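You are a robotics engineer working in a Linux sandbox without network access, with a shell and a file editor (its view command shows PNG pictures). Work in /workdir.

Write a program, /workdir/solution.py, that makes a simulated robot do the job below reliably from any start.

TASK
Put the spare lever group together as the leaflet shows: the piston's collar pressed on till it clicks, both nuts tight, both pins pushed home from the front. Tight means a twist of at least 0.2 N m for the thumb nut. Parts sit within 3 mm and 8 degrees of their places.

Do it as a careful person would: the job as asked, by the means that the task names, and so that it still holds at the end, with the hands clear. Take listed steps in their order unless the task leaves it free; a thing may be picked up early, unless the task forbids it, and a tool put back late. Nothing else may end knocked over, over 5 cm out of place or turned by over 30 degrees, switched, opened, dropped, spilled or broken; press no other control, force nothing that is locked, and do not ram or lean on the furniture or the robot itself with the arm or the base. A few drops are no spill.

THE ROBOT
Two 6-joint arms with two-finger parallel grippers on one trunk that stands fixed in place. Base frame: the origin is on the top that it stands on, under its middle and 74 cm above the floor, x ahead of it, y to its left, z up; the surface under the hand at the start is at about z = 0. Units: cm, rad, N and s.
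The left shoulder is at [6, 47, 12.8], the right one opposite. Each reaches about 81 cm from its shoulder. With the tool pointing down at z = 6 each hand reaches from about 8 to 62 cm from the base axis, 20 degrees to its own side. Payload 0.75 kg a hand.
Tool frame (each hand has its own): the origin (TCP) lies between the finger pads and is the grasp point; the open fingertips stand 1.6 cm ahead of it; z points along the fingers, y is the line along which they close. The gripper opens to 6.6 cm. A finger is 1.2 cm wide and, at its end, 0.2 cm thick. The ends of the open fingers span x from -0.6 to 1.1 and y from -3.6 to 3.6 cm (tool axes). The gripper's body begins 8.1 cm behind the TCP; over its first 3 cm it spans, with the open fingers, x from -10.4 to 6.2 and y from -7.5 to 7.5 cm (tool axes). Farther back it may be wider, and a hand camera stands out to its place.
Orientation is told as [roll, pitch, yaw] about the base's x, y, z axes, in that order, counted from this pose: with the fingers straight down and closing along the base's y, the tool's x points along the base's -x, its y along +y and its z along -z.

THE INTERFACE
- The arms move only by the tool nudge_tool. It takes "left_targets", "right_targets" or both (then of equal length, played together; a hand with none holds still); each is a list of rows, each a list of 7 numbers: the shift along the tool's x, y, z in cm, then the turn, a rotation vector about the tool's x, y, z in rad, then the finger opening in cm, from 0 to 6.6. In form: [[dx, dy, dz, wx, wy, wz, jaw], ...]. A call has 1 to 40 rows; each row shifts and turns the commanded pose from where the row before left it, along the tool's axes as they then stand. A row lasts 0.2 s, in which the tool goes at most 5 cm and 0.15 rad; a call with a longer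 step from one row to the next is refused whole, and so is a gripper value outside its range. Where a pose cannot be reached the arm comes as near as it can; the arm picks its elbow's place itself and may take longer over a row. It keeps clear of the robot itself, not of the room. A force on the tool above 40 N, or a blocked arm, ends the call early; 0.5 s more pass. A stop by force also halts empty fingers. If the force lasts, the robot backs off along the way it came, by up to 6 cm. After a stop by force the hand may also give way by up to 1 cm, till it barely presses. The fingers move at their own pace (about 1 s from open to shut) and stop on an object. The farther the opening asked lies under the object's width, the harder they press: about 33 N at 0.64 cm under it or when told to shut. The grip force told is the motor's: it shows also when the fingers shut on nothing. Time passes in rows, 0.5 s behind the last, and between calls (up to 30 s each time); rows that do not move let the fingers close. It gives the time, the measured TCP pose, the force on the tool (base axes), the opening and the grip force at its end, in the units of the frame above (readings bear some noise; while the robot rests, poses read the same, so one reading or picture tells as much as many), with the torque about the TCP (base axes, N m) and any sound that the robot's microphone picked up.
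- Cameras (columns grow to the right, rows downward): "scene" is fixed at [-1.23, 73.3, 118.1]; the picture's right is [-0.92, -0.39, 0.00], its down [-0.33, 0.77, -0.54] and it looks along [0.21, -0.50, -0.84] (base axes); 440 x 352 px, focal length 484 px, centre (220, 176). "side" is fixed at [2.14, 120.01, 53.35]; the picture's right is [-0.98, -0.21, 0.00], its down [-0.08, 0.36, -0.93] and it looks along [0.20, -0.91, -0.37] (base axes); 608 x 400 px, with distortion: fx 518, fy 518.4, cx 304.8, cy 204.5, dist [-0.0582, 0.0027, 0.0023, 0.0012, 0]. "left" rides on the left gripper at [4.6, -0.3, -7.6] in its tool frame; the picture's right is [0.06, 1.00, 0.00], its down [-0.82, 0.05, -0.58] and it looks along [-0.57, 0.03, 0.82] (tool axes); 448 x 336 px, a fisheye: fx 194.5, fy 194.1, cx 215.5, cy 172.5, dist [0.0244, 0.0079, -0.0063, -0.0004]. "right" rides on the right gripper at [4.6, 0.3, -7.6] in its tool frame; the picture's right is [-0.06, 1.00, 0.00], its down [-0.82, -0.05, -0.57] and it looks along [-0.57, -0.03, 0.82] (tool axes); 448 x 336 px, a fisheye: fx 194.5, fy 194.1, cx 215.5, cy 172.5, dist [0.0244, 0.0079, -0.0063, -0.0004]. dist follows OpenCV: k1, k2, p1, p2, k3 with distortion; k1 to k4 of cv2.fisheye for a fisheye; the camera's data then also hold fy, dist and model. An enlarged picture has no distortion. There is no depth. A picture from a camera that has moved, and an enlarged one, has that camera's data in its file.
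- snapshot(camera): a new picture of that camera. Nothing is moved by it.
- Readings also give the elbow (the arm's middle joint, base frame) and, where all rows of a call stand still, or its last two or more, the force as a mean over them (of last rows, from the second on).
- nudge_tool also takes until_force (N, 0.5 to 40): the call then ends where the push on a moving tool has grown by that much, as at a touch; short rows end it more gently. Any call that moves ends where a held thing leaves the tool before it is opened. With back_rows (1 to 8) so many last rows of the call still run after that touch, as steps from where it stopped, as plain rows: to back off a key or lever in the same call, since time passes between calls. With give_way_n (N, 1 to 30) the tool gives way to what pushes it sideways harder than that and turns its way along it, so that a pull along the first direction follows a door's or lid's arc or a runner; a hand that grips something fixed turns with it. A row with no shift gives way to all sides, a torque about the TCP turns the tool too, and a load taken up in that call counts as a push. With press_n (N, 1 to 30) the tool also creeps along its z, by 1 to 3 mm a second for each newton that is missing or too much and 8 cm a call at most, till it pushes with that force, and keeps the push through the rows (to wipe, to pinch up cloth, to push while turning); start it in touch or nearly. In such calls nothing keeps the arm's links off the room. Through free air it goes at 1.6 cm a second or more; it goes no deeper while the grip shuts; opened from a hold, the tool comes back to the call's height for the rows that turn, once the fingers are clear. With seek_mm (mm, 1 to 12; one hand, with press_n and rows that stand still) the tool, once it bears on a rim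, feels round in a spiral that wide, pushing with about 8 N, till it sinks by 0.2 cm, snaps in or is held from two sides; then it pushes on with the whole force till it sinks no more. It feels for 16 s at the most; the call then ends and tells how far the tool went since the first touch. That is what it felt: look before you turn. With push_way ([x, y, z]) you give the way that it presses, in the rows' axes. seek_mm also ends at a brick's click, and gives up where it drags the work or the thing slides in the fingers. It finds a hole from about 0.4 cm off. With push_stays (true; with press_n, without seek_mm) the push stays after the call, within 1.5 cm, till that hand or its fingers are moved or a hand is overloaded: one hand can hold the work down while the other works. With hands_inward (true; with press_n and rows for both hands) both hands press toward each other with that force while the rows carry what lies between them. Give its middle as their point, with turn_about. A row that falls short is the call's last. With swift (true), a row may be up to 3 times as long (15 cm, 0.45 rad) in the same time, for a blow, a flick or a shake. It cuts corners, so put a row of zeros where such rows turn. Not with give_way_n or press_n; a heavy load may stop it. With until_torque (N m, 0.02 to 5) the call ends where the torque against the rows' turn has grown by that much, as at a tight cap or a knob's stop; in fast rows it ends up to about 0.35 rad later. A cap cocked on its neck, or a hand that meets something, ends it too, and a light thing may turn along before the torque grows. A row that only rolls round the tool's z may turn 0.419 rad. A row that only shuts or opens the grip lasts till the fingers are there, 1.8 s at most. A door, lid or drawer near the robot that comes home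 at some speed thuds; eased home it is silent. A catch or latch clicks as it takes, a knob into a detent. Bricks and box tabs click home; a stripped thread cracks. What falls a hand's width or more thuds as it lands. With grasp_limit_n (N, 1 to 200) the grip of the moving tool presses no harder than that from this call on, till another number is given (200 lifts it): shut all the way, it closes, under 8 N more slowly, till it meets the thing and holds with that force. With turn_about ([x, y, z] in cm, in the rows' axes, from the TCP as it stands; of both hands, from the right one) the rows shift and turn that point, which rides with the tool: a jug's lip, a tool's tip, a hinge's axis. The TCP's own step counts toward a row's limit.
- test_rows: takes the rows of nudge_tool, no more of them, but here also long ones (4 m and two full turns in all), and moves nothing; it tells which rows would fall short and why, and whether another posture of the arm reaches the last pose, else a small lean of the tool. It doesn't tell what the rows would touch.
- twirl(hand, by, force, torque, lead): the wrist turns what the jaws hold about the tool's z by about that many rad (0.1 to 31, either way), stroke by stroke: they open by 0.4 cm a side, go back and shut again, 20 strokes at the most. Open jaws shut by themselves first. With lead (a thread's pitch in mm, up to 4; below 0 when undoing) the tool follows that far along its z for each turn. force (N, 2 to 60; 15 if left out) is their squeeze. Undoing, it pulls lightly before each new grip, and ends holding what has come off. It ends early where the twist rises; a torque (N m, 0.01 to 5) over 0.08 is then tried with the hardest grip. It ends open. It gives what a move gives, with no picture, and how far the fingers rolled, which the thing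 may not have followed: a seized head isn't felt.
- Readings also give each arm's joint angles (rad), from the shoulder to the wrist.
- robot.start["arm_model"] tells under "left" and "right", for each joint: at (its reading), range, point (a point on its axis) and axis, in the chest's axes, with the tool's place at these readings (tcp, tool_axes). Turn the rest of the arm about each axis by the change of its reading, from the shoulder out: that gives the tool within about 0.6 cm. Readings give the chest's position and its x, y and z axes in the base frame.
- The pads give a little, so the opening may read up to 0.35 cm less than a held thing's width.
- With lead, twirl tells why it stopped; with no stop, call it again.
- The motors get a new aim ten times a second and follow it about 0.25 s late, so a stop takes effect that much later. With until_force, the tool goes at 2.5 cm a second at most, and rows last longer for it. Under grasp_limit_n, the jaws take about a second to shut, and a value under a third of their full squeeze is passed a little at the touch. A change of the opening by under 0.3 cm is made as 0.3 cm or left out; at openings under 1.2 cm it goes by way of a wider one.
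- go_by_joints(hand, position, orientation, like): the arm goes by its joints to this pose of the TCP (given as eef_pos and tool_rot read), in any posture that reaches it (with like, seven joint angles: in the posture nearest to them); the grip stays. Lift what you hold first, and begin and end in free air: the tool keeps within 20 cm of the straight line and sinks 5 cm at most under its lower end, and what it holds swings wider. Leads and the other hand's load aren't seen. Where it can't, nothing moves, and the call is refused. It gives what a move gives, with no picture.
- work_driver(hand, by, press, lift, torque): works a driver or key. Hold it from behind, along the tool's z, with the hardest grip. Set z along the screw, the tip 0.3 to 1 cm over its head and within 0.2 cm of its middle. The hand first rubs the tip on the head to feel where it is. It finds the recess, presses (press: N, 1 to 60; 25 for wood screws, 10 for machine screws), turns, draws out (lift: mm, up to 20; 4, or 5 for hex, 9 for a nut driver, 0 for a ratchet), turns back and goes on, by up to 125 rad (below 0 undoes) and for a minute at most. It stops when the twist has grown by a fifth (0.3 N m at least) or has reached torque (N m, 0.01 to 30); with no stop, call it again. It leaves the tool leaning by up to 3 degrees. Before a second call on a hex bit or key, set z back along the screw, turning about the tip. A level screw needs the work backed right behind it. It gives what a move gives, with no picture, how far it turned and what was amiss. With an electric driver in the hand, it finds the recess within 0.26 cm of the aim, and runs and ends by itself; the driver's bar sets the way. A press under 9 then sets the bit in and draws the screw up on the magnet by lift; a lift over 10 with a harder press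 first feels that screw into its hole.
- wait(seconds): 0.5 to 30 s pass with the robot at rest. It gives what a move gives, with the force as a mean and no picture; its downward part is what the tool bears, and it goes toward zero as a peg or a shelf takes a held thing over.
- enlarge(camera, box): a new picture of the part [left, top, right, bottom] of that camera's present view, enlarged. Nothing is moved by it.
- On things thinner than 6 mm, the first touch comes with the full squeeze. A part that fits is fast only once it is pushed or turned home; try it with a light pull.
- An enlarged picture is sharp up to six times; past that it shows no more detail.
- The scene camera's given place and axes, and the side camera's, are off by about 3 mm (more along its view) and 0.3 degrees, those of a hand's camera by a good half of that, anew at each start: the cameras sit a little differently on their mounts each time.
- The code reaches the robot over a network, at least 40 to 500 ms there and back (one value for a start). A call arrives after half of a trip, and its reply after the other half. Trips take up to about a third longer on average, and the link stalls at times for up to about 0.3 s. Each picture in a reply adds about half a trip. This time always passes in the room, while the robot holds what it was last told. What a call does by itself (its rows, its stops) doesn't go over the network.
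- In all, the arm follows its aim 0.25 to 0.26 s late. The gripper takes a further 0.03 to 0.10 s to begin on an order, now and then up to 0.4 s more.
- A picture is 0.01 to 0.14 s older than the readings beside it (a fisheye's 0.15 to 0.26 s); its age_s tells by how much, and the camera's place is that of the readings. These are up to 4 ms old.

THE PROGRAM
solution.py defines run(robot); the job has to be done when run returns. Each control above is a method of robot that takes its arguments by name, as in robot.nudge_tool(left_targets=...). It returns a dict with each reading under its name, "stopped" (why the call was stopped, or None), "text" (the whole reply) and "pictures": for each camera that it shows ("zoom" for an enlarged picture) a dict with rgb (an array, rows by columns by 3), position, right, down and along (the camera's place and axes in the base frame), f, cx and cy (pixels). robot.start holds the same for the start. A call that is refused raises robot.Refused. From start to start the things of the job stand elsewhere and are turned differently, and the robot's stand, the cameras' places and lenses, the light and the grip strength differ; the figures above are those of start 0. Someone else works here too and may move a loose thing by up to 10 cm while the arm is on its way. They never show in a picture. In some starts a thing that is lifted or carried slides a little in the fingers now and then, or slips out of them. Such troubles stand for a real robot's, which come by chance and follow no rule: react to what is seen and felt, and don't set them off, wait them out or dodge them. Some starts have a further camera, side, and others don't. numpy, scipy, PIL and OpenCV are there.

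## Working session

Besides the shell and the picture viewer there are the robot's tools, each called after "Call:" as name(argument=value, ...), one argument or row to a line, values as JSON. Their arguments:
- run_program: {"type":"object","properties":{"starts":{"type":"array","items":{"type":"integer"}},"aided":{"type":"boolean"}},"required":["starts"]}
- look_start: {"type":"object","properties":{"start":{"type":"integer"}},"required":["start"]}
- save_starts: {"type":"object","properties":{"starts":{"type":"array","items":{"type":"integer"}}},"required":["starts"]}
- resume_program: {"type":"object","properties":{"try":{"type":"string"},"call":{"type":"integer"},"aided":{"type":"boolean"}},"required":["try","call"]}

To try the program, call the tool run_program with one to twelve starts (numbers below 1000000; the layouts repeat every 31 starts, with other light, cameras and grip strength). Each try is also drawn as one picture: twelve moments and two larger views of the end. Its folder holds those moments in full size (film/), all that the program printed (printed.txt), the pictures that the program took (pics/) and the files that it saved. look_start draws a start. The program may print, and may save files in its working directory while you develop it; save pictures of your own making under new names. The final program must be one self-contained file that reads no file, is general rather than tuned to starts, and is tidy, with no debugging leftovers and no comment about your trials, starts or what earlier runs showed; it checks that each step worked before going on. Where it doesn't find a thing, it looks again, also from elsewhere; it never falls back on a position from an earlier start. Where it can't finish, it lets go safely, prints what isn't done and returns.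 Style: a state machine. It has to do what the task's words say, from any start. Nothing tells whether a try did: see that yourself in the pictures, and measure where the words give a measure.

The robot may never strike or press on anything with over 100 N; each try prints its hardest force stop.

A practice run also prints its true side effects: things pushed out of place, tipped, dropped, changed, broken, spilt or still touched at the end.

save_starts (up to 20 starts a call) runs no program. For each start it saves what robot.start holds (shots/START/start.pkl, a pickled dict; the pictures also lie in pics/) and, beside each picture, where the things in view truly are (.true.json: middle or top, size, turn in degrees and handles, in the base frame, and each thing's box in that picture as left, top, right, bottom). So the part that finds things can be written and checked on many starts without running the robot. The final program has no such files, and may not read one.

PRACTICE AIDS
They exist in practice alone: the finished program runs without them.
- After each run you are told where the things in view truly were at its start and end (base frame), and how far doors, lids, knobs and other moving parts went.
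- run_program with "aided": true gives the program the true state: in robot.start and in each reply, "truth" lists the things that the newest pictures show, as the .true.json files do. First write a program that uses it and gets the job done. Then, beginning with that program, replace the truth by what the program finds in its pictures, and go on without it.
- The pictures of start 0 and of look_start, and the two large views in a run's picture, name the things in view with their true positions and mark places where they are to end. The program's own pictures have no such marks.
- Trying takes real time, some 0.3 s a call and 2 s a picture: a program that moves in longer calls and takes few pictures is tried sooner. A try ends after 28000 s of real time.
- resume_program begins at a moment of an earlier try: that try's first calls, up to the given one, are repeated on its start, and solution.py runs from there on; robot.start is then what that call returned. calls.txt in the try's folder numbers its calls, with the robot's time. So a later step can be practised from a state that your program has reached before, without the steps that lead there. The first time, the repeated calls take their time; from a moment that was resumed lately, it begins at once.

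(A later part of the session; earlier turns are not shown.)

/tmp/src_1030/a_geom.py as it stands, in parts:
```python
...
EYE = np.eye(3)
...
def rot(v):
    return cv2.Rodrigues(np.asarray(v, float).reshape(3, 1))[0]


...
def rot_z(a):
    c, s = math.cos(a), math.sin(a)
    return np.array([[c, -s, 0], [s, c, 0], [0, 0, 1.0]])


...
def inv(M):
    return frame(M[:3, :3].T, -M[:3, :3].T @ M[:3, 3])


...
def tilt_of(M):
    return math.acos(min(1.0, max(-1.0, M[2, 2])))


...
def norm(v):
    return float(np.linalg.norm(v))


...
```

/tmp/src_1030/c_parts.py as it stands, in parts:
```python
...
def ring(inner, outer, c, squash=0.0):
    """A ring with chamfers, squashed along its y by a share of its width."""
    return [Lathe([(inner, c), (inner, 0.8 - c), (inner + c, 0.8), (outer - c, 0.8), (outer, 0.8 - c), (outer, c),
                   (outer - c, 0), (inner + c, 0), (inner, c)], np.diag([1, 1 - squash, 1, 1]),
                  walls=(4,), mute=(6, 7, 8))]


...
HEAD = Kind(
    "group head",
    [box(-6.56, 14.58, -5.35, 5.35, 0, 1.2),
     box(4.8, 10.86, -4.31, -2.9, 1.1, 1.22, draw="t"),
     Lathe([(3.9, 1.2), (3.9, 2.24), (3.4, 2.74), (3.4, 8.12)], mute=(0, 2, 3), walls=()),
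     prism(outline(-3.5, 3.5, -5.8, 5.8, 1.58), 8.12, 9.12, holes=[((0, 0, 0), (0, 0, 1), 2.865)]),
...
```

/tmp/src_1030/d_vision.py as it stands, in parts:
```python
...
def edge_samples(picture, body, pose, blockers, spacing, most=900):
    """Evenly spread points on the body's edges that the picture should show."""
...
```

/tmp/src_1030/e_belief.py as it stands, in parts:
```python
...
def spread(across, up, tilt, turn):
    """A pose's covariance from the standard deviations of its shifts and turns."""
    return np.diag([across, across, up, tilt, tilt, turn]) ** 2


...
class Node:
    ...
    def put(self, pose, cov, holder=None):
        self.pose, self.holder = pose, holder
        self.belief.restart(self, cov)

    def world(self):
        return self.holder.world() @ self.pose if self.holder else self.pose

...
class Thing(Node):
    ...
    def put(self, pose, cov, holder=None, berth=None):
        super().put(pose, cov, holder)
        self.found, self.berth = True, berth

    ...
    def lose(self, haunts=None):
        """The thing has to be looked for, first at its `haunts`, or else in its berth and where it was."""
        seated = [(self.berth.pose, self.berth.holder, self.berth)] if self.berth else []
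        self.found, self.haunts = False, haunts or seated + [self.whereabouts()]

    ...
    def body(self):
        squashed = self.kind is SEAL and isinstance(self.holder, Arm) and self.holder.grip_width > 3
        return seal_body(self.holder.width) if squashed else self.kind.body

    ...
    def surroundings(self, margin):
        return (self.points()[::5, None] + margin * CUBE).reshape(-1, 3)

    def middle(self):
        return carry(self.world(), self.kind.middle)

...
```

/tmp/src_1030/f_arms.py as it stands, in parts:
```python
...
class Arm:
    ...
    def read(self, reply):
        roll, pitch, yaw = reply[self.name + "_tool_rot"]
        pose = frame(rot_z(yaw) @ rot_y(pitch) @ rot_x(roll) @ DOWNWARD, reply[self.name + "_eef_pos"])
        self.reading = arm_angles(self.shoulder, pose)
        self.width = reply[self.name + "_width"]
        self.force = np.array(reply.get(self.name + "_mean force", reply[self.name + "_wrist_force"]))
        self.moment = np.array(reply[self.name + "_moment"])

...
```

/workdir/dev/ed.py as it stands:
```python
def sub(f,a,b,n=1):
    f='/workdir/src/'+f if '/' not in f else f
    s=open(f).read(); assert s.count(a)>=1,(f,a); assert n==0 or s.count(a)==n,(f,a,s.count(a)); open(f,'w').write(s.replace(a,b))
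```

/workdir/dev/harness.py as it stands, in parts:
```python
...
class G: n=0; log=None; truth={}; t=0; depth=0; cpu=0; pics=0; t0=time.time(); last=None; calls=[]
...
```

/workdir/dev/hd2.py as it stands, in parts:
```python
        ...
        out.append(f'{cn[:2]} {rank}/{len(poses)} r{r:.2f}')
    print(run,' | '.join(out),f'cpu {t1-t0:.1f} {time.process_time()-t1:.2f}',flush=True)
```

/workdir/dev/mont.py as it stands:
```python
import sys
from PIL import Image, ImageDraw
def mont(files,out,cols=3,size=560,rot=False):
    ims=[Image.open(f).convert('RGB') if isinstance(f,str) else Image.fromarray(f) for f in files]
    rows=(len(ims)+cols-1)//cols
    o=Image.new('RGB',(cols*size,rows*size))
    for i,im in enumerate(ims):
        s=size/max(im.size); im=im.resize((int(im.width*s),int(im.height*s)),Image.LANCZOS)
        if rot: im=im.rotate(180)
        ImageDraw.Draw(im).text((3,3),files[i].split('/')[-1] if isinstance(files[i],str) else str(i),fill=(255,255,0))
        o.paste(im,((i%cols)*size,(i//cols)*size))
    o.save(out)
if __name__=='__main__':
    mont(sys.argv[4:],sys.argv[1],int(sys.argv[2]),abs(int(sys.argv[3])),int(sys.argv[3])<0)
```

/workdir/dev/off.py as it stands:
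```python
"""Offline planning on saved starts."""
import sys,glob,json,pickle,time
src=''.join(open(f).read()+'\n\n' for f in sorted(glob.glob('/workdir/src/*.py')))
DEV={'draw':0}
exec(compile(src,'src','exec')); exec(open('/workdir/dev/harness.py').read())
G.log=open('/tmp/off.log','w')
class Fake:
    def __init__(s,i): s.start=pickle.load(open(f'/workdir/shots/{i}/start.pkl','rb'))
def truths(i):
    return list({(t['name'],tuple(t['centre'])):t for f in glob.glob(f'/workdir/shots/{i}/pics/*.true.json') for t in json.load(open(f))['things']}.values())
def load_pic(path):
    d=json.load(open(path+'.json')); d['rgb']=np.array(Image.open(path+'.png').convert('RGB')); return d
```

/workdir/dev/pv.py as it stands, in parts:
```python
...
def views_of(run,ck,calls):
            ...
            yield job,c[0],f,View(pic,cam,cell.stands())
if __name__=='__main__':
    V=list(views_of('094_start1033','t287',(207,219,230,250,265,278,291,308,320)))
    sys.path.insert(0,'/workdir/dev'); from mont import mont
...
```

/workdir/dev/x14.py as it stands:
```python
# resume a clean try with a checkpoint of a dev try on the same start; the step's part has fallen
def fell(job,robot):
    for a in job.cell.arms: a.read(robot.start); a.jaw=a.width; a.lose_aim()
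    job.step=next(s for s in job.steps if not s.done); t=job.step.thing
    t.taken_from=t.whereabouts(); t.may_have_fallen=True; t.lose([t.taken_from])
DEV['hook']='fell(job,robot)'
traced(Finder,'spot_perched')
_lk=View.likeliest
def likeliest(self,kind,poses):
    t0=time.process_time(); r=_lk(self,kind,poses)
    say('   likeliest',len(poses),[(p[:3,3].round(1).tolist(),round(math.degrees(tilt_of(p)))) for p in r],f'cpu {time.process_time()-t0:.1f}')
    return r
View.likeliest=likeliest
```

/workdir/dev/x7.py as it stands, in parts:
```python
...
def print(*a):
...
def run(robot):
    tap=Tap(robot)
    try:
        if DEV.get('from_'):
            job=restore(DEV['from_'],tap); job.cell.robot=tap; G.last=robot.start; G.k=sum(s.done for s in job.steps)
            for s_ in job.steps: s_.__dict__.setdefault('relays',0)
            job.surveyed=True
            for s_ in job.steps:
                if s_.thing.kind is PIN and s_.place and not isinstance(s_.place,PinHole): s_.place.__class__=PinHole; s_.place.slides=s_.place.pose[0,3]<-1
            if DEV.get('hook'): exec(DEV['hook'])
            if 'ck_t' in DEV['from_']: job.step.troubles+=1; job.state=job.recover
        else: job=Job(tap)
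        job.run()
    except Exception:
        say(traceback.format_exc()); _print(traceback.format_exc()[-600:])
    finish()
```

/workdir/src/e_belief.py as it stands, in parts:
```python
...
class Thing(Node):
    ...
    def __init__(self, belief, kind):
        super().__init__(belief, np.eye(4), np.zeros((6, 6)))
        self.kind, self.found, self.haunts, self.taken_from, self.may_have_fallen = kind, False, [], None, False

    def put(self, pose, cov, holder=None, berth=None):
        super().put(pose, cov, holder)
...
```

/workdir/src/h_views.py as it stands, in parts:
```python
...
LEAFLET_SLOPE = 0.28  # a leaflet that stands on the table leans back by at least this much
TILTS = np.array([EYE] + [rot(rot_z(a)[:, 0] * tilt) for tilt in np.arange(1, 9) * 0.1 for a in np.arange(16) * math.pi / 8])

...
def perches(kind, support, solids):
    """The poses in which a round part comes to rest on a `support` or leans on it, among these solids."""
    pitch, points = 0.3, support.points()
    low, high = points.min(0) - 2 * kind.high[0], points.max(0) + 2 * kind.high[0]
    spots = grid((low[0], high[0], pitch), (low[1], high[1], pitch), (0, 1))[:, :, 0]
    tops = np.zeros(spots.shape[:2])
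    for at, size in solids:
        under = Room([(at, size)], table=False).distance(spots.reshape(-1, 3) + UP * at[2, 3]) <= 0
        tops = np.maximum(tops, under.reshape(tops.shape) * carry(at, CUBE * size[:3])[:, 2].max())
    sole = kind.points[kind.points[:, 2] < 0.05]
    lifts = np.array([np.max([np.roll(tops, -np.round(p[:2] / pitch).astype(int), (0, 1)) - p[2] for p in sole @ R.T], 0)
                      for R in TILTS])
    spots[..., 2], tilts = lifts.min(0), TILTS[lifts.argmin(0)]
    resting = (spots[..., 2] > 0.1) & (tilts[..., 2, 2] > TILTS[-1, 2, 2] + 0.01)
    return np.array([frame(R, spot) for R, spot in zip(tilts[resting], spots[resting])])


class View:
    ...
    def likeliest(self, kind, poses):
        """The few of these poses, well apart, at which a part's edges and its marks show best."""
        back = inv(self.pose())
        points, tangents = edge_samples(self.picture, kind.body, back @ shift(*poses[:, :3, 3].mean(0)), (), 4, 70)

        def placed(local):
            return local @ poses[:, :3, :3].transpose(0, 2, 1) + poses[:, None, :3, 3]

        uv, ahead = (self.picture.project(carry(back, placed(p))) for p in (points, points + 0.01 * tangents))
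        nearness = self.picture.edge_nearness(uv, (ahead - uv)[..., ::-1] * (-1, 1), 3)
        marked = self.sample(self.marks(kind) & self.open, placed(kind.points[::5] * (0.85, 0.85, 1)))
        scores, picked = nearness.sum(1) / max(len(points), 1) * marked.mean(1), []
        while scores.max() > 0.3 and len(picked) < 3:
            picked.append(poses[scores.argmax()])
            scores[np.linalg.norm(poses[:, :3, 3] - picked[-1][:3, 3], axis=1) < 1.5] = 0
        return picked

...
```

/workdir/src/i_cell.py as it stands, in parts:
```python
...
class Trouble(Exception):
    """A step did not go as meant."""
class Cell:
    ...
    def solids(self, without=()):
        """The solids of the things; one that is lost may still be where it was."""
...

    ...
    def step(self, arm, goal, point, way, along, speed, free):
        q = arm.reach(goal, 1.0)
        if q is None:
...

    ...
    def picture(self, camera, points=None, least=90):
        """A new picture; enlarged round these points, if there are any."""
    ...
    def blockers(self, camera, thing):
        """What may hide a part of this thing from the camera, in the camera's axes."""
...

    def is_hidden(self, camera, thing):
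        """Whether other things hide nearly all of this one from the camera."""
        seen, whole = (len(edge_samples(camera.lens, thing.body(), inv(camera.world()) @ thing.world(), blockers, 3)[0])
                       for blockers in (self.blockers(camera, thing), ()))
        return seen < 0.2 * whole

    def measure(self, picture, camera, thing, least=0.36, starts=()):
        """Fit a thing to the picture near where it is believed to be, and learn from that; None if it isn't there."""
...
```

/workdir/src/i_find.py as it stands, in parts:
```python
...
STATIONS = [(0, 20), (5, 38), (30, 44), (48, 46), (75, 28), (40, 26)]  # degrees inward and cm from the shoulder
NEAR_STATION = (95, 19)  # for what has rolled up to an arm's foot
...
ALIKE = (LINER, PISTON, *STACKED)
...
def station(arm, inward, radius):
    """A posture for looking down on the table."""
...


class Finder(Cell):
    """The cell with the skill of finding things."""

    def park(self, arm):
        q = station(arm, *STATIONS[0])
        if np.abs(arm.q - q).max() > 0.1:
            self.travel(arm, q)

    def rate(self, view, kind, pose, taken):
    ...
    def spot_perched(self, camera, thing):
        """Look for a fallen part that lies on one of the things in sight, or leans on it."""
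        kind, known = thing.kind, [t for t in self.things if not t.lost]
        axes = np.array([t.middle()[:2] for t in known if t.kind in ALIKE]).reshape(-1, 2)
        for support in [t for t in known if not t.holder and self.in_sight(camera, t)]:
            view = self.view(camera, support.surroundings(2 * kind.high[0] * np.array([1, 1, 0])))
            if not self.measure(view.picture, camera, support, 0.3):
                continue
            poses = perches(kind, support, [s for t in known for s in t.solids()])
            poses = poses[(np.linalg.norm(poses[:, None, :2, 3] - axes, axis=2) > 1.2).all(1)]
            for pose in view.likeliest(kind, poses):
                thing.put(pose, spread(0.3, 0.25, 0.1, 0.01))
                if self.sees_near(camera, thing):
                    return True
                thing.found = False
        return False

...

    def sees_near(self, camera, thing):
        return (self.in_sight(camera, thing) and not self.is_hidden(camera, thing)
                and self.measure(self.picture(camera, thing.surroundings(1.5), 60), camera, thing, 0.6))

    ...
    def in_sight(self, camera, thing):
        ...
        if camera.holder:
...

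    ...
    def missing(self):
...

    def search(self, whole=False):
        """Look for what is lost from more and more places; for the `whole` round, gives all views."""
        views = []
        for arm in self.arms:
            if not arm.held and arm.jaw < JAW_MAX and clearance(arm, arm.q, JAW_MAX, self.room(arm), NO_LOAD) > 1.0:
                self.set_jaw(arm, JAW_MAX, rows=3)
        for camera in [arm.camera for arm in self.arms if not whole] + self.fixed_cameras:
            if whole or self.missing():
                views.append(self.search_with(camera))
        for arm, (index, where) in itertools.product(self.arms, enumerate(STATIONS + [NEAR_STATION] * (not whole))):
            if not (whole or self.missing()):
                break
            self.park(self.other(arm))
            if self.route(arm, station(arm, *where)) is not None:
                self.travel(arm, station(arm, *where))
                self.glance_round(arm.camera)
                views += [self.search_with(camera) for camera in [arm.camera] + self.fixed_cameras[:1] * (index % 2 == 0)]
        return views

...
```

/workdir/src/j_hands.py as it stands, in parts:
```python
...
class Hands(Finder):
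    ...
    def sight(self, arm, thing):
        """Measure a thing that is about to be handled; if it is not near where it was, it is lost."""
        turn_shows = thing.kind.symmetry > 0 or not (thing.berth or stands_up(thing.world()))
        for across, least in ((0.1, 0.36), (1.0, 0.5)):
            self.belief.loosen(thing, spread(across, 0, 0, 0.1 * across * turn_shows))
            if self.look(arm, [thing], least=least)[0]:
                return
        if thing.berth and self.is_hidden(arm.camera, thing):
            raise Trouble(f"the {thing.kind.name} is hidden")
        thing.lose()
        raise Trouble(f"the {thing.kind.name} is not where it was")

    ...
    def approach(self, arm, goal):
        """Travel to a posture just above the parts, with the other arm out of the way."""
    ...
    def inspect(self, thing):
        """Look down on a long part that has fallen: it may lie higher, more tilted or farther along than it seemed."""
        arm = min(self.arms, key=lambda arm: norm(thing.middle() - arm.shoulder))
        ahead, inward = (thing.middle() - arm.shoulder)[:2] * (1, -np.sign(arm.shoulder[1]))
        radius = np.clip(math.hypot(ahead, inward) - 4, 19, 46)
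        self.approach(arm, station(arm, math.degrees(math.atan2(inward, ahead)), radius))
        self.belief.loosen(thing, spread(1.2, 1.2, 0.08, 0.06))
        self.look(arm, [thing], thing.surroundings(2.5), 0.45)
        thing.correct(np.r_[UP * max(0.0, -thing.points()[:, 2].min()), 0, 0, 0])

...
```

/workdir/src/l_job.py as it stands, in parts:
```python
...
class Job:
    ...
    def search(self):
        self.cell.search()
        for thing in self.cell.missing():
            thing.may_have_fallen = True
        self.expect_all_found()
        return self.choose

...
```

View /tmp/m.png

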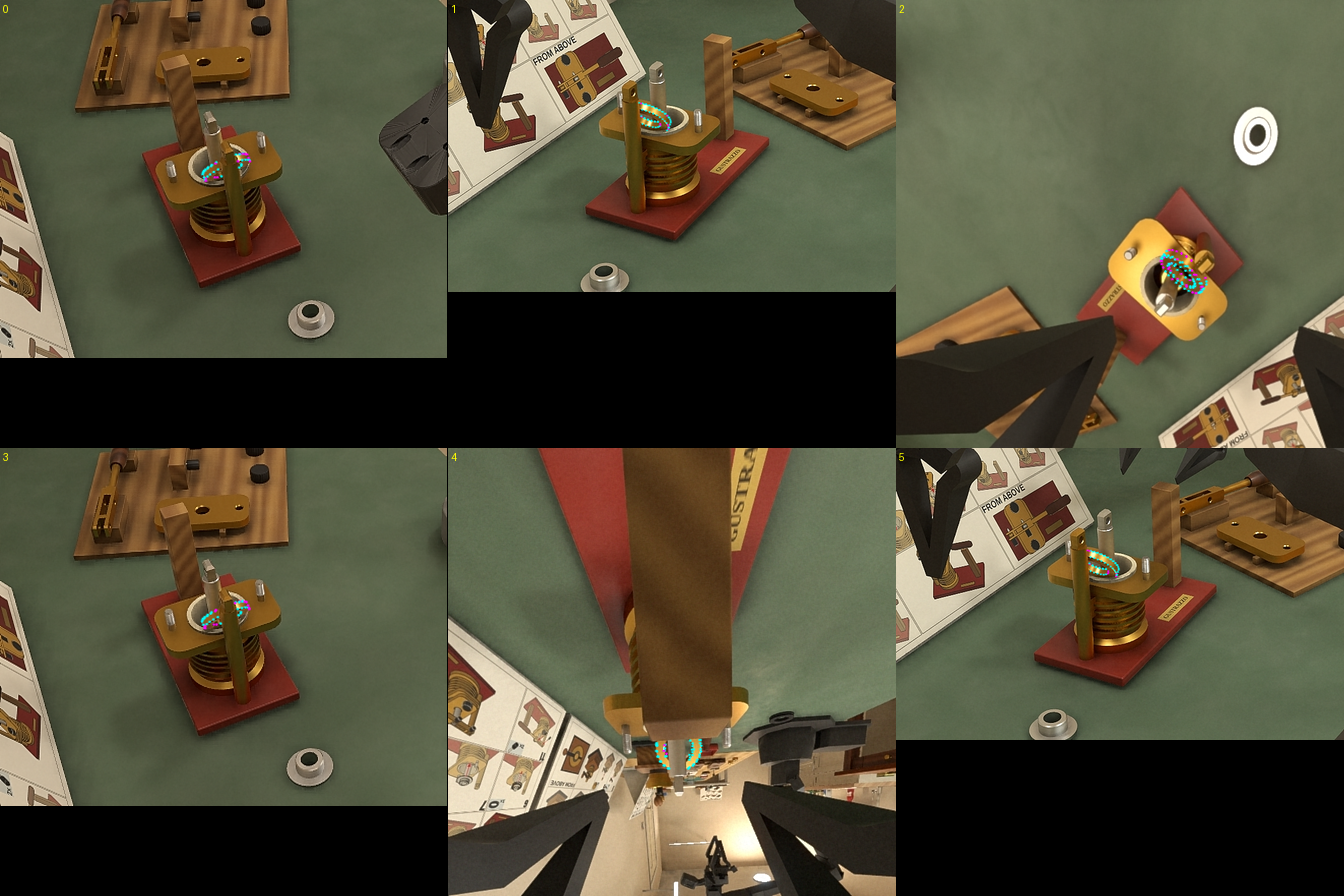

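```bash
cd /workdir && cat > dev/pv2.py <<'EOF'
exec(open('/workdir/dev/pv.py').read().split("if __name__")[0])
TILTS = np.array([EYE] + [rot(rot_z(a)[:, 0] * tilt) for tilt in np.arange(1, 13) * 0.1 for a in np.arange(16) * math.pi / 8])
for job,n,f,view in views_of('094_start1033','t287',(207,219,265,278,308)):
    cell=job.cell; ring=job.step.thing; kind=ring.kind; ring.found=False
    cell.measure(view.picture,view.camera,job.head,0.3)
    known=[t for t in cell.things if not t.lost]; t0=time.process_time()
    poses=perches(kind,job.head,[s for t in known for s in t.solids()]); t1=time.process_time()
    axes = np.array([t.middle()[:2] for t in known if t.kind in ALIKE]).reshape(-1, 2)
    poses = poses[(np.linalg.norm(poses[:, None, :2, 3] - axes, axis=2) > 1.2).all(1)]
    mids=poses[:,:3,3]+0.4*poses[:,:3,2]; i=np.argsort(np.linalg.norm(mids-(36.35,10.5,10.9),axis=1))[:3]
    print(n,view.camera.name,len(poses),(poses[:,2,3]>6).sum(),f'cpu {t1-t0:.1f}','nearest',[(mids[k].round(1).tolist(),round(math.degrees(tilt_of(poses[k])))) for k in i])
    for P in (poses[poses[:,2,3]>6],poses[poses[:,2,3]<6]):
      for p in view.likeliest(kind,P):
        ring.put(p,spread(.3,.25,.1,.01)); G.fit=None
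        seen,whole=(len(edge_samples(view.camera.lens,ring.body(),inv(view.camera.world())@p,b,3)[0]) for b in (cell.blockers(view.camera,ring),()))
        fit=cell.measure(view.picture,view.camera,ring,0.1)
        print('   ',(p[:3,3]+.4*p[:3,2]).round(1),round(math.degrees(tilt_of(p))),f'vis {seen/max(whole,1):.2f}',fit and (round(fit.score,2),fit.count,ring.middle(),round(math.degrees(tilt_of(ring.world())))))
EOF
python3 dev/pv2.py
```

```text
207 scene 3766 783 cpu 0.3 nearest [([36.3, 10.7, 10.8], 46), ([36.0, 10.7, 10.8], 46), ([36.3, 11.0, 11.0], 57)]
    [36.6 10.1 10.5] 46 vis 0.64 (0.41, 37, array([36.47, 10.38, 10.26]), 48)
    [38.7  4.7  9.4] 46 vis 0.73 (0.63, 35, array([38.72,  5.08,  9.19]), 43)
    [40.3  4.5  9.4] 40 vis 0.98 (0.43, 46, array([40.55,  3.97,  9.77]), 40)
    [37.2 -2.2  3.2] 46 vis 0.43 (0.86, 35, array([37.25, -1.88,  3.01]), 41)
    [34.5  2.6  3.2] 46 vis 0.00 None
    [35.1 13.5  3.5] 63 vis 0.90 (0.41, 72, array([35.69, 13.22,  3.57]), 66)
219 side 3766 783 cpu 0.2 nearest [([36.3, 10.7, 10.8], 46), ([36.6, 10.3, 10.9], 57), ([36.0, 10.7, 10.8], 46)]
    [36.6  9.7 10.5] 57 vis 0.71 (0.73, 75, array([36.71,  9.81, 10.5 ]), 55)
    [38.1  8.8 10.6] 57 vis 0.46 (0.27, 54, array([38.04,  9.02, 10.31]), 62)
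    [33.4  9.3 10.9] 34 vis 0.96 (0.25, 151, array([33.41,  9.28, 10.91]), 27)
    [40.2  2.4  2.9] 34 vis 0.00 None
    [33.7 12.8  3.5] 63 vis 1.00 (0.28, 115, array([33.43, 12.23,  3.77]), 64)
    [42.5 -3.1  1.4] 23 vis 0.00 None
265 left 3766 783 cpu 0.2 nearest [([36.3, 10.7, 10.8], 46), ([36.6, 10.4, 10.9], 57), ([36.0, 10.7, 10.8], 46)]
    [36.6 10.4 10.9] 57 vis 0.98 (0.55, 117, array([36.42, 10.48, 10.96]), 56)
    [35.6 12.1 13.7] 23 vis 0.95 (0.24, 145, array([35.92, 11.57, 13.55]), 31)
    [38.1  8.3 10.5] 63 vis 0.80 (0.28, 89, array([37.8 ,  8.66, 10.17]), 67)
    [37.5  2.8  3.5] 63 vis 0.25 None
    [36.   2.8  3.5] 63 vis 0.27 None
    [43.9  7.1  2.2] 63 vis 0.16 None
278 scene 3766 783 cpu 0.2 nearest [([36.3, 10.7, 10.8], 46), ([36.6, 10.4, 10.9], 57), ([36.0, 10.7, 10.8], 46)]
    [36.6 10.1 10.5] 46 vis 0.64 (0.42, 37, array([36.41, 10.42, 10.24]), 50)
    [38.7  4.7  9.4] 46 vis 0.73 (0.62, 35, array([38.73,  5.07,  9.19]), 42)
    [33.5  7.7 10.2] 17 vis 0.80 (0.25, 85, array([33.65,  7.55, 10.3 ]), 12)
    [34.2  2.6  3.2] 46 vis 0.00 None
    [35.1 13.4  3.5] 63 vis 0.90 (0.35, 60, array([35.01, 13.14,  3.61]), 77)
    [37.2 -2.2  3.2] 46 vis 0.43 None
308 side 3766 783 cpu 0.2 nearest [([36.3, 10.7, 10.8], 46), ([36.6, 10.4, 10.9], 57), ([36.0, 10.7, 10.8], 46)]
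    [36.6  9.8 10.5] 57 vis 0.71 (0.71, 73, array([36.74,  9.82, 10.5 ]), 55)
    [33.5  9.3 10.9] 34 vis 0.96 (0.26, 151, array([33.45,  9.28, 10.88]), 27)
    [38.6  9.6 10.5] 34 vis 0.60 (0.62, 63, array([38.43,  9.3 , 10.54]), 38)
    [40.2  2.4  2.9] 34 vis 0.00 None
    [33.8 12.8  3.5] 63 vis 1.00 (0.31, 113, array([33.73, 12.46,  3.73]), 67)
    [40.5  1.7  1.7] 0 vis 0.00 None
```

```bash
cd /workdir && cat > /tmp/e.py <<'EOF'
exec(open('dev/ed.py').read())
sub('h_views.py',"for tilt in np.arange(1, 9) * 0.1 for a in np.arange(16) * math.pi / 8])",
"for tilt in np.arange(1, 13) * 0.1 for a in np.arange(16) * math.pi / 8])\nHIGH_PERCH = 6.0  # above this a ring may be wedged steeply between the rod and the post")
sub('h_views.py',"    resting = (spots[..., 2] > 0.1) & (tilts[..., 2, 2] > TILTS[-1, 2, 2] + 0.01)\n",
"    resting = (spots[..., 2] > 0.1) & (tilts[..., 2, 2] > np.cos(np.where(spots[..., 2] > HIGH_PERCH, 1.15, 0.75)))\n")
sub('h_views.py','''        """The few of these poses, well apart, at which a part's edges and its marks show best."""
        back = inv(self.pose())
''','''        """The few of these poses, well apart, at which a ring's edges and its marks show best; it is not seen edge on."""
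        back, sight = inv(self.pose()), poses[:, :3, 3] - self.pose()[:3, 3]
        poses = poses[np.abs((poses[:, :3, 2] * sight).sum(1)) > 0.3 * np.linalg.norm(sight, axis=1)]
        if not len(poses):
            return []
''')
sub('i_find.py','''            for pose in view.likeliest(kind, poses):
                thing.put(pose, spread(0.3, 0.25, 0.1, 0.01))
                if self.sees_near(camera, thing):''','''            high = poses[:, 2, 3] > HIGH_PERCH
            for pose in view.likeliest(kind, poses[high]) + view.likeliest(kind, poses[~high]):
                thing.put(pose, spread(0.3, 0.25, 0.1, 0.01))
                if not self.is_hidden(camera, thing, 0.45) and self.sees_near(camera, thing, 0.52):''')
sub('i_find.py','''    def sees_near(self, camera, thing):
        return (self.in_sight(camera, thing) and not self.is_hidden(camera, thing)
                and self.measure(self.picture(camera, thing.surroundings(1.5), 60), camera, thing, 0.6))''','''    def sees_near(self, camera, thing, least=0.6):
        return (self.in_sight(camera, thing) and not self.is_hidden(camera, thing)
                and self.measure(self.picture(camera, thing.surroundings(1.5), 60), camera, thing, least)
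                and all(norm(thing.middle() - spot) > 1.0 for spot in thing.refuted))''')
sub('i_cell.py','''    def is_hidden(self, camera, thing):
        """Whether other things hide nearly all of this one from the camera."""''','''    def is_hidden(self, camera, thing, share=0.2):
        """Whether other things leave the camera less than this share of a thing's edges to see."""''')
sub('i_cell.py',"return seen < 0.2 * whole","return seen < share * whole")
sub('e_belief.py',"        self.kind, self.found, self.haunts, self.taken_from, self.may_have_fallen = kind, False, [], None, False\n",
"        self.kind, self.found, self.haunts, self.taken_from, self.may_have_fallen = kind, False, [], None, False\n        self.refuted = []  # where it seemed to have fallen, but a closer look did not show it\n")
sub('j_hands.py','''        thing.lose()
        raise Trouble(f"the {thing.kind.name} is not where it was")''','''        thing.refuted += [thing.middle()] * thing.astray
        thing.lose()
        raise Trouble(f"the {thing.kind.name} is not where it was")''')
sub('l_job.py',"            thing.may_have_fallen = True\n","            thing.may_have_fallen, thing.refuted = True, []\n")
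sub('i_find.py','''class Finder(Cell):''','''def over(arm, point):
    """The station from which an arm looks straight down on a point, or as nearly as it can."""
    ahead, inward = (point - arm.shoulder)[:2] * (1, -np.sign(arm.shoulder[1]))
    return math.degrees(math.atan2(inward, ahead)), np.clip(math.hypot(ahead, inward) - 4, 19, 46)


class Finder(Cell):''')
sub('j_hands.py','''        ahead, inward = (thing.middle() - arm.shoulder)[:2] * (1, -np.sign(arm.shoulder[1]))
        radius = np.clip(math.hypot(ahead, inward) - 4, 19, 46)
        self.approach(arm, station(arm, math.degrees(math.atan2(inward, ahead)), radius))
''','''        self.approach(arm, station(arm, *over(arm, thing.middle())))
''')
sub('i_find.py','''        for arm, (index, where) in itertools.product(self.arms, enumerate(STATIONS + [NEAR_STATION] * (not whole))):
            if not (whole or self.missing()):''','''        tour = [(arm, where) for arm in self.arms for where in STATIONS + [NEAR_STATION] * (not whole)]
        if any(thing.may_have_fallen for thing in self.missing()):
            head = next(t for t in self.things if t.kind is HEAD)
            tour[:0] = [(arm, over(arm, head.middle())) for arm in self.arms]
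        for index, (arm, where) in enumerate(tour):
            if not (whole or self.missing()):''')
EOF
python3 /tmp/e.py; sed -i "s/            job.surveyed=True/&\n            for t_ in job.cell.things: t_.__dict__.setdefault('refuted',[])/" dev/x7.py; python3 dev/build.py x7.py x14.py tries=4 stop=4 "from_='/workdir/runs/092_start1033/ck_03.pkl'"
```

```text
3134 lines
```

Call:
resume_program(
  try="091_start1033",
  call=473,
  aided=true,
)

```text
start 1033: the program ran to its end; ended at 871 s after 281 calls; force stops 0; side effects: lg spacer on the floor; picture: runs/095_start1033/film.png
truly, at the start (base frame, cm): spare group head middle [36.3, 4.2, 7.9], turned -90.0 degrees; cylinder liner middle [44.6, 23.1, 3.2], turned 109.0 degrees; piston middle [44.7, 34.4, 6.4], turned -83.0 degrees; piston seal middle [13.1, 35.6, 0.4], turned -31.0 degrees; piston seal middle [23.8, 10.5, 0.4], turned -175.0 degrees; spacer ring middle [22.0, 21.5, 0.4], turned 154.0 degrees; cylinder cover middle [30.3, -17.8, 2.3], turned -111.0 degrees; hand lever middle [38.6, -28.1, 3.9], turned -111.0 degrees; cross pin middle [29.5, -27.7, 3.4], turned -111.0 degrees; cross pin middle [27.7, -32.4, 3.4], turned -111.0 degrees; piston collar middle [33.5, 23.2, 0.8], turned -76.0 degrees; thumb nut middle [20.5, -23.6, 1.6], turned -111.0 degrees; thumb nut middle [18.8, -30.2, 1.6], turned -149.0 degrees; parts board middle [30.2, -24.8, 2.4], turned -111.0 degrees; lever group leaflet middle [64.0, 4.4, 13.3], turned -90.0 degrees; mill crank middle [41.6, 49.2, 16.3], turned -90.0 degrees
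truly, at the end (base frame, cm): spare group head middle [36.3, 4.2, 7.9], turned -90.0 degrees; cylinder liner middle [36.3, 8.2, 6.4], turned 34.0 degrees; piston middle [36.3, 8.2, 9.4], turned 90.0 degrees; piston seal middle [13.1, 35.6, 0.4], turned -31.0 degrees; cylinder cover middle [30.3, -17.8, 2.3], turned -111.0 degrees; hand lever middle [38.6, -28.1, 3.9], turned -111.0 degrees; cross pin middle [29.5, -27.7, 3.4], turned -111.0 degrees; cross pin middle [27.7, -32.4, 3.4], turned -111.0 degrees; piston collar middle [33.5, 23.2, 0.8], turned -76.0 degrees; thumb nut middle [20.5, -23.6, 1.6], turned -111.0 degrees; thumb nut middle [18.8, -30.2, 1.6], turned -149.0 degrees; parts board middle [30.2, -24.8, 2.4], turned -111.0 degrees; worn cone burr middle [27.6, 46.4, 2.0], turned -90.0 degrees; mill crank middle [41.6, 49.2, 16.3], turned -90.0 degrees
[244] T: put the spacer ring on: the left arm stopped in row 4 (left hand): the held thing left the tool; the c
[276] T: put the spacer ring on: not in its place: spacer ring
[315] T: put the spacer ring on: the spacer ring is not where it was
[483] T: put the spacer ring on: no free way for the left arm
[483] T: put the spacer ring on: no free way for the left arm
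[483] Not done: put the spacer ring on; put the second seal on; put the collar on; press the collar till it cli
calls 483 t 859.5 real 231 cpu 73
```

```bash
cd /workdir && grep "spacer ring OK\|STATE\|PRINT\|PLAN\|BUG\|REJECTED score 0.[3-9]" runs/095_start1033/log.txt | cut -c1-200 | head -50
```

```text
 202    0.0  STATE search | put the spacer ring on | real 0 cpu 0
 223  606.8       see spacer ring OK score 0.70 n 197 chi 2.1 off [-0.12  0.   -0.1 ] [-0.7  3.  -7. ] sd 0.34 err [ 0.67 -0.69 -0.38] tilt 55.0/125 yaw -3.8/-87.0 cpu 0.2
 223  606.8  STATE fetch | put the spacer ring on | real 16 cpu 6
 228  628.7      see spacer ring OK score 0.71 n 602 chi 8.4 off [-0.17 -0.26 -0.7 ] [-0.7  0.3  0.4] sd 0.25 err [ 0.35 -0.21  0.02] tilt 54.6/125 yaw -3.7/-87.0 cpu 0.4
 230  628.7      see spacer ring OK score 0.72 n 582 chi 0.1 off [ 0.02 -0.01  0.01] [-0.2  0.   0.1] sd 0.11 err [ 0.37 -0.18  0.06] tilt 54.6/125 yaw -3.7/-87.0 cpu 0.2
 235  638.9      see spacer ring OK score 0.64 n 765 chi 0.4 off [-0.05 -0.03 -0.02] [-0.1 -0.   0.1] sd 0.11 err [ 0.32 -0.16  0.06] tilt 54.5/125 yaw -3.8/-87.0 cpu 0.3
 243  651.8     see spacer ring OK score 0.70 n 841 chi 0.1 off [ 0.01 -0.02 -0.  ] [-0.4 -0.  -0.3] sd 0.13 err [ 0.41 -0.12 -0.03] tilt 54.2/126 yaw -78.7/-88.0 cpu 0.3
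 243  651.8  PLAN left cost 2.97 grip 2.56 home
 243  651.8  STATE fit | put the spacer ring on | real 33 cpu 8
 244  654.7  PRINT Trouble while trying to put the spacer ring on: the left arm stopped in row 4 (left hand): the held thing left the tool; the commanded pose is now the measured one
 244  654.7  STATE recover | put the spacer ring on | real 34 cpu 8
 245  656.1  STATE search | put the spacer ring on | real 35 cpu 8
 265  658.2       see spacer ring REJECTED score 0.32 n 134 chi 8.8 off [-1.56 -1.29  1.43] [-2.3 -0.1 -2.3] sd 1.01 err [141.62  69.14  84.56] tilt 54.5/180 yaw -3.8/-165.0 cpu 0.2
 273  658.2       see spacer ring OK score 0.53 n 150 chi 15.4 off [-0.45 -0.29  0.04] [20.2  0.3 -1.5] sd 0.34  cpu 0.2
 273  658.2  STATE fetch | put the spacer ring on | real 56 cpu 15
 276  679.8  PRINT Trouble while trying to put the spacer ring on: not in its place: spacer ring
 276  679.8  STATE recover | put the spacer ring on | real 59 cpu 15
 276  679.8  STATE search | put the spacer ring on | real 59 cpu 15
 308  681.8       see spacer ring REJECTED score 0.35 n 151 chi 0.5 off [-0.07 -0.05  0.04] [ 0.3 -0.5 -0.2] sd 0.24  cpu 0.1
 309  681.8       see spacer ring OK score 0.77 n 291 chi 12.0 off [-1.77  1.25 -2.36] [ 0.6 -3.9 -1.7] sd 1.01  cpu 0.2
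 309  681.8  STATE fetch | put the spacer ring on | real 86 cpu 25
 315  714.8  PRINT Trouble while trying to put the spacer ring on: the spacer ring is not where it was
 315  714.8  STATE recover | put the spacer ring on | real 92 cpu 26
 315  714.8  STATE search | put the spacer ring on | real 92 cpu 26
 483  859.5  PRINT Trouble while trying to put the spacer ring on: no free way for the left arm
 483  859.5  STATE recover | put the spacer ring on | real 230 cpu 73
 483  859.5  STATE give_up | put the spacer ring on | real 230 cpu 73
 483  859.5  STATE finish | put the spacer ring on | real 230 cpu 73
 483  859.5  PRINT Trouble while trying to put the spacer ring on: no free way for the left arm
 483  859.5  PRINT Not done: put the spacer ring on; put the second seal on; put the collar on; press the collar till it clicks; put the cover on; start a thumb nut; run a thumb nut down; start a thum
```

```bash
cd /workdir && awk '$1>=236 && $1<=245' runs/095_start1033/log.txt | grep -v "^ *[0-9]* *[0-9.]* *\(search\|spot\)" | cut -c1-330 | head -30; awk '$1>=470' runs/095_start1033/log.txt | grep "travel\|park\|TRACE\|nudge" | cut -c1-200 | tail -12; python3 dev/mont.py /tmp/m.png 3 420 runs/095_start1033/v0228.jpg runs/095_start1033/v0235.jpg runs/095_start1033/v0243.jpg runs/095_start1033/v0273.jpg runs/095_start1033/v0309.jpg $(ls runs/095_start1033/film/* | tail -1)
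```

```text
 236  641.2    . nudge l 4  pos [36.09 10.48 14.65] F [ 5.1 -6.8  3.8] M [0.2  0.23 0.04] w 6.0 0.1  
 237  642.7    . nudge l 4  pos [36.11 10.32 13.79] F [ 0.8 -1.7  3.9] M [0.26 0.16 0.02] w 6.0 0.1  
 238  644.3    . nudge l 4  pos [35.99 10.49 12.58] F [ 0.7 -2.1  4.1] M [0.19 0.26 0.05] w 6.0 0.1  
 238  644.3    -> -0.23
 239  645.5   . nudge l 2  pos [36.06 10.6  12.91] F [ 2.5 -3.4 -3.9] M [-0.22 -0.14  0.  ] w 6.0 0.1  
 239  645.5     settled across 0.13 along 0.11 turn 0.3 band [0.86 1.03 0.94 0.51 1.07 1.07]
 240  646.5   . nudge l 1  pos [36.01 10.66 12.99] F [-4.1  5.5 -3.4] M [-0.23 -0.12  0.03] w 6.0 0.0  
 241  648.4   . nudge l 1 {'grasp_limit_n': 200} pos [36.04 10.61 13.03] F [-3.5  3.5 -0.2] M [-0.26 -0.16 -0.01] w 4.46 29.1  
 242  651.8   . nudge l 13  pos [36.05 10.55 21.65] F [-9.2 11.8 -7.4] M [-0.22 -0.12  0.  ] w 4.46 28.8  
 243  651.8     see spacer ring OK score 0.70 n 841 chi 0.1 off [ 0.01 -0.02 -0.  ] [-0.4 -0.  -0.3] sd 0.13 err [ 0.41 -0.12 -0.03] tilt 54.2/126 yaw -78.7/-88.0 cpu 0.3
 243  651.8  PLAN left cost 2.97 grip 2.56 home
 243  651.8  STATE fit | put the spacer ring on | real 33 cpu 8
 243  651.8  bring(left,_,_)
 243  651.8   approach(left,_)
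 243  651.8    park(right)
 243  651.8    travel(left,_,_)
 244  654.7     . nudge l 32  pos [31.98 15.89 26.85] F [-0.8  0.3 -1.8] M [-0.02 -0.07  0.03] w 0.0 22.6 ['heard: thud, thud', 'stopped in row 4 (left hand): the held thing left the tool; the commanded pose is now the measured one'] 
 244  654.7  TRACE play < drive < travel < approach < bring < fit
 244  654.7  CHECKPOINT t244 244
 244  654.7  PRINT Trouble while trying to put the spacer ring on: the left arm stopped in row 4 (left hand): the held thing left the tool; the commanded pose is now the measured one
 244  654.7  STATE recover | put the spacer ring on | real 34 cpu 8
 244  654.7  check_load(left,_)
 245  656.1   . nudge l 3  pos [31.99 15.89 26.85] F [ 0.2  1.4 -1.4] M [-0.07 -0.09  0.02] w 0.0 22.8 ['heard: thud'] 
 245  656.1  retreat(left)
 245  656.1  check_load(right,_)
 245  656.1  retreat(right)
 245  656.1  STATE search | put the spacer ring on | real 35 cpu 8
 483  859.5   park(left)
 483  859.5    travel(left,_)
 483  859.5  TRACE travel < park < search < search
 483  859.5  park(left)
 483  859.5   travel(left,_)
 483  859.5  TRACE travel < park < finish
```

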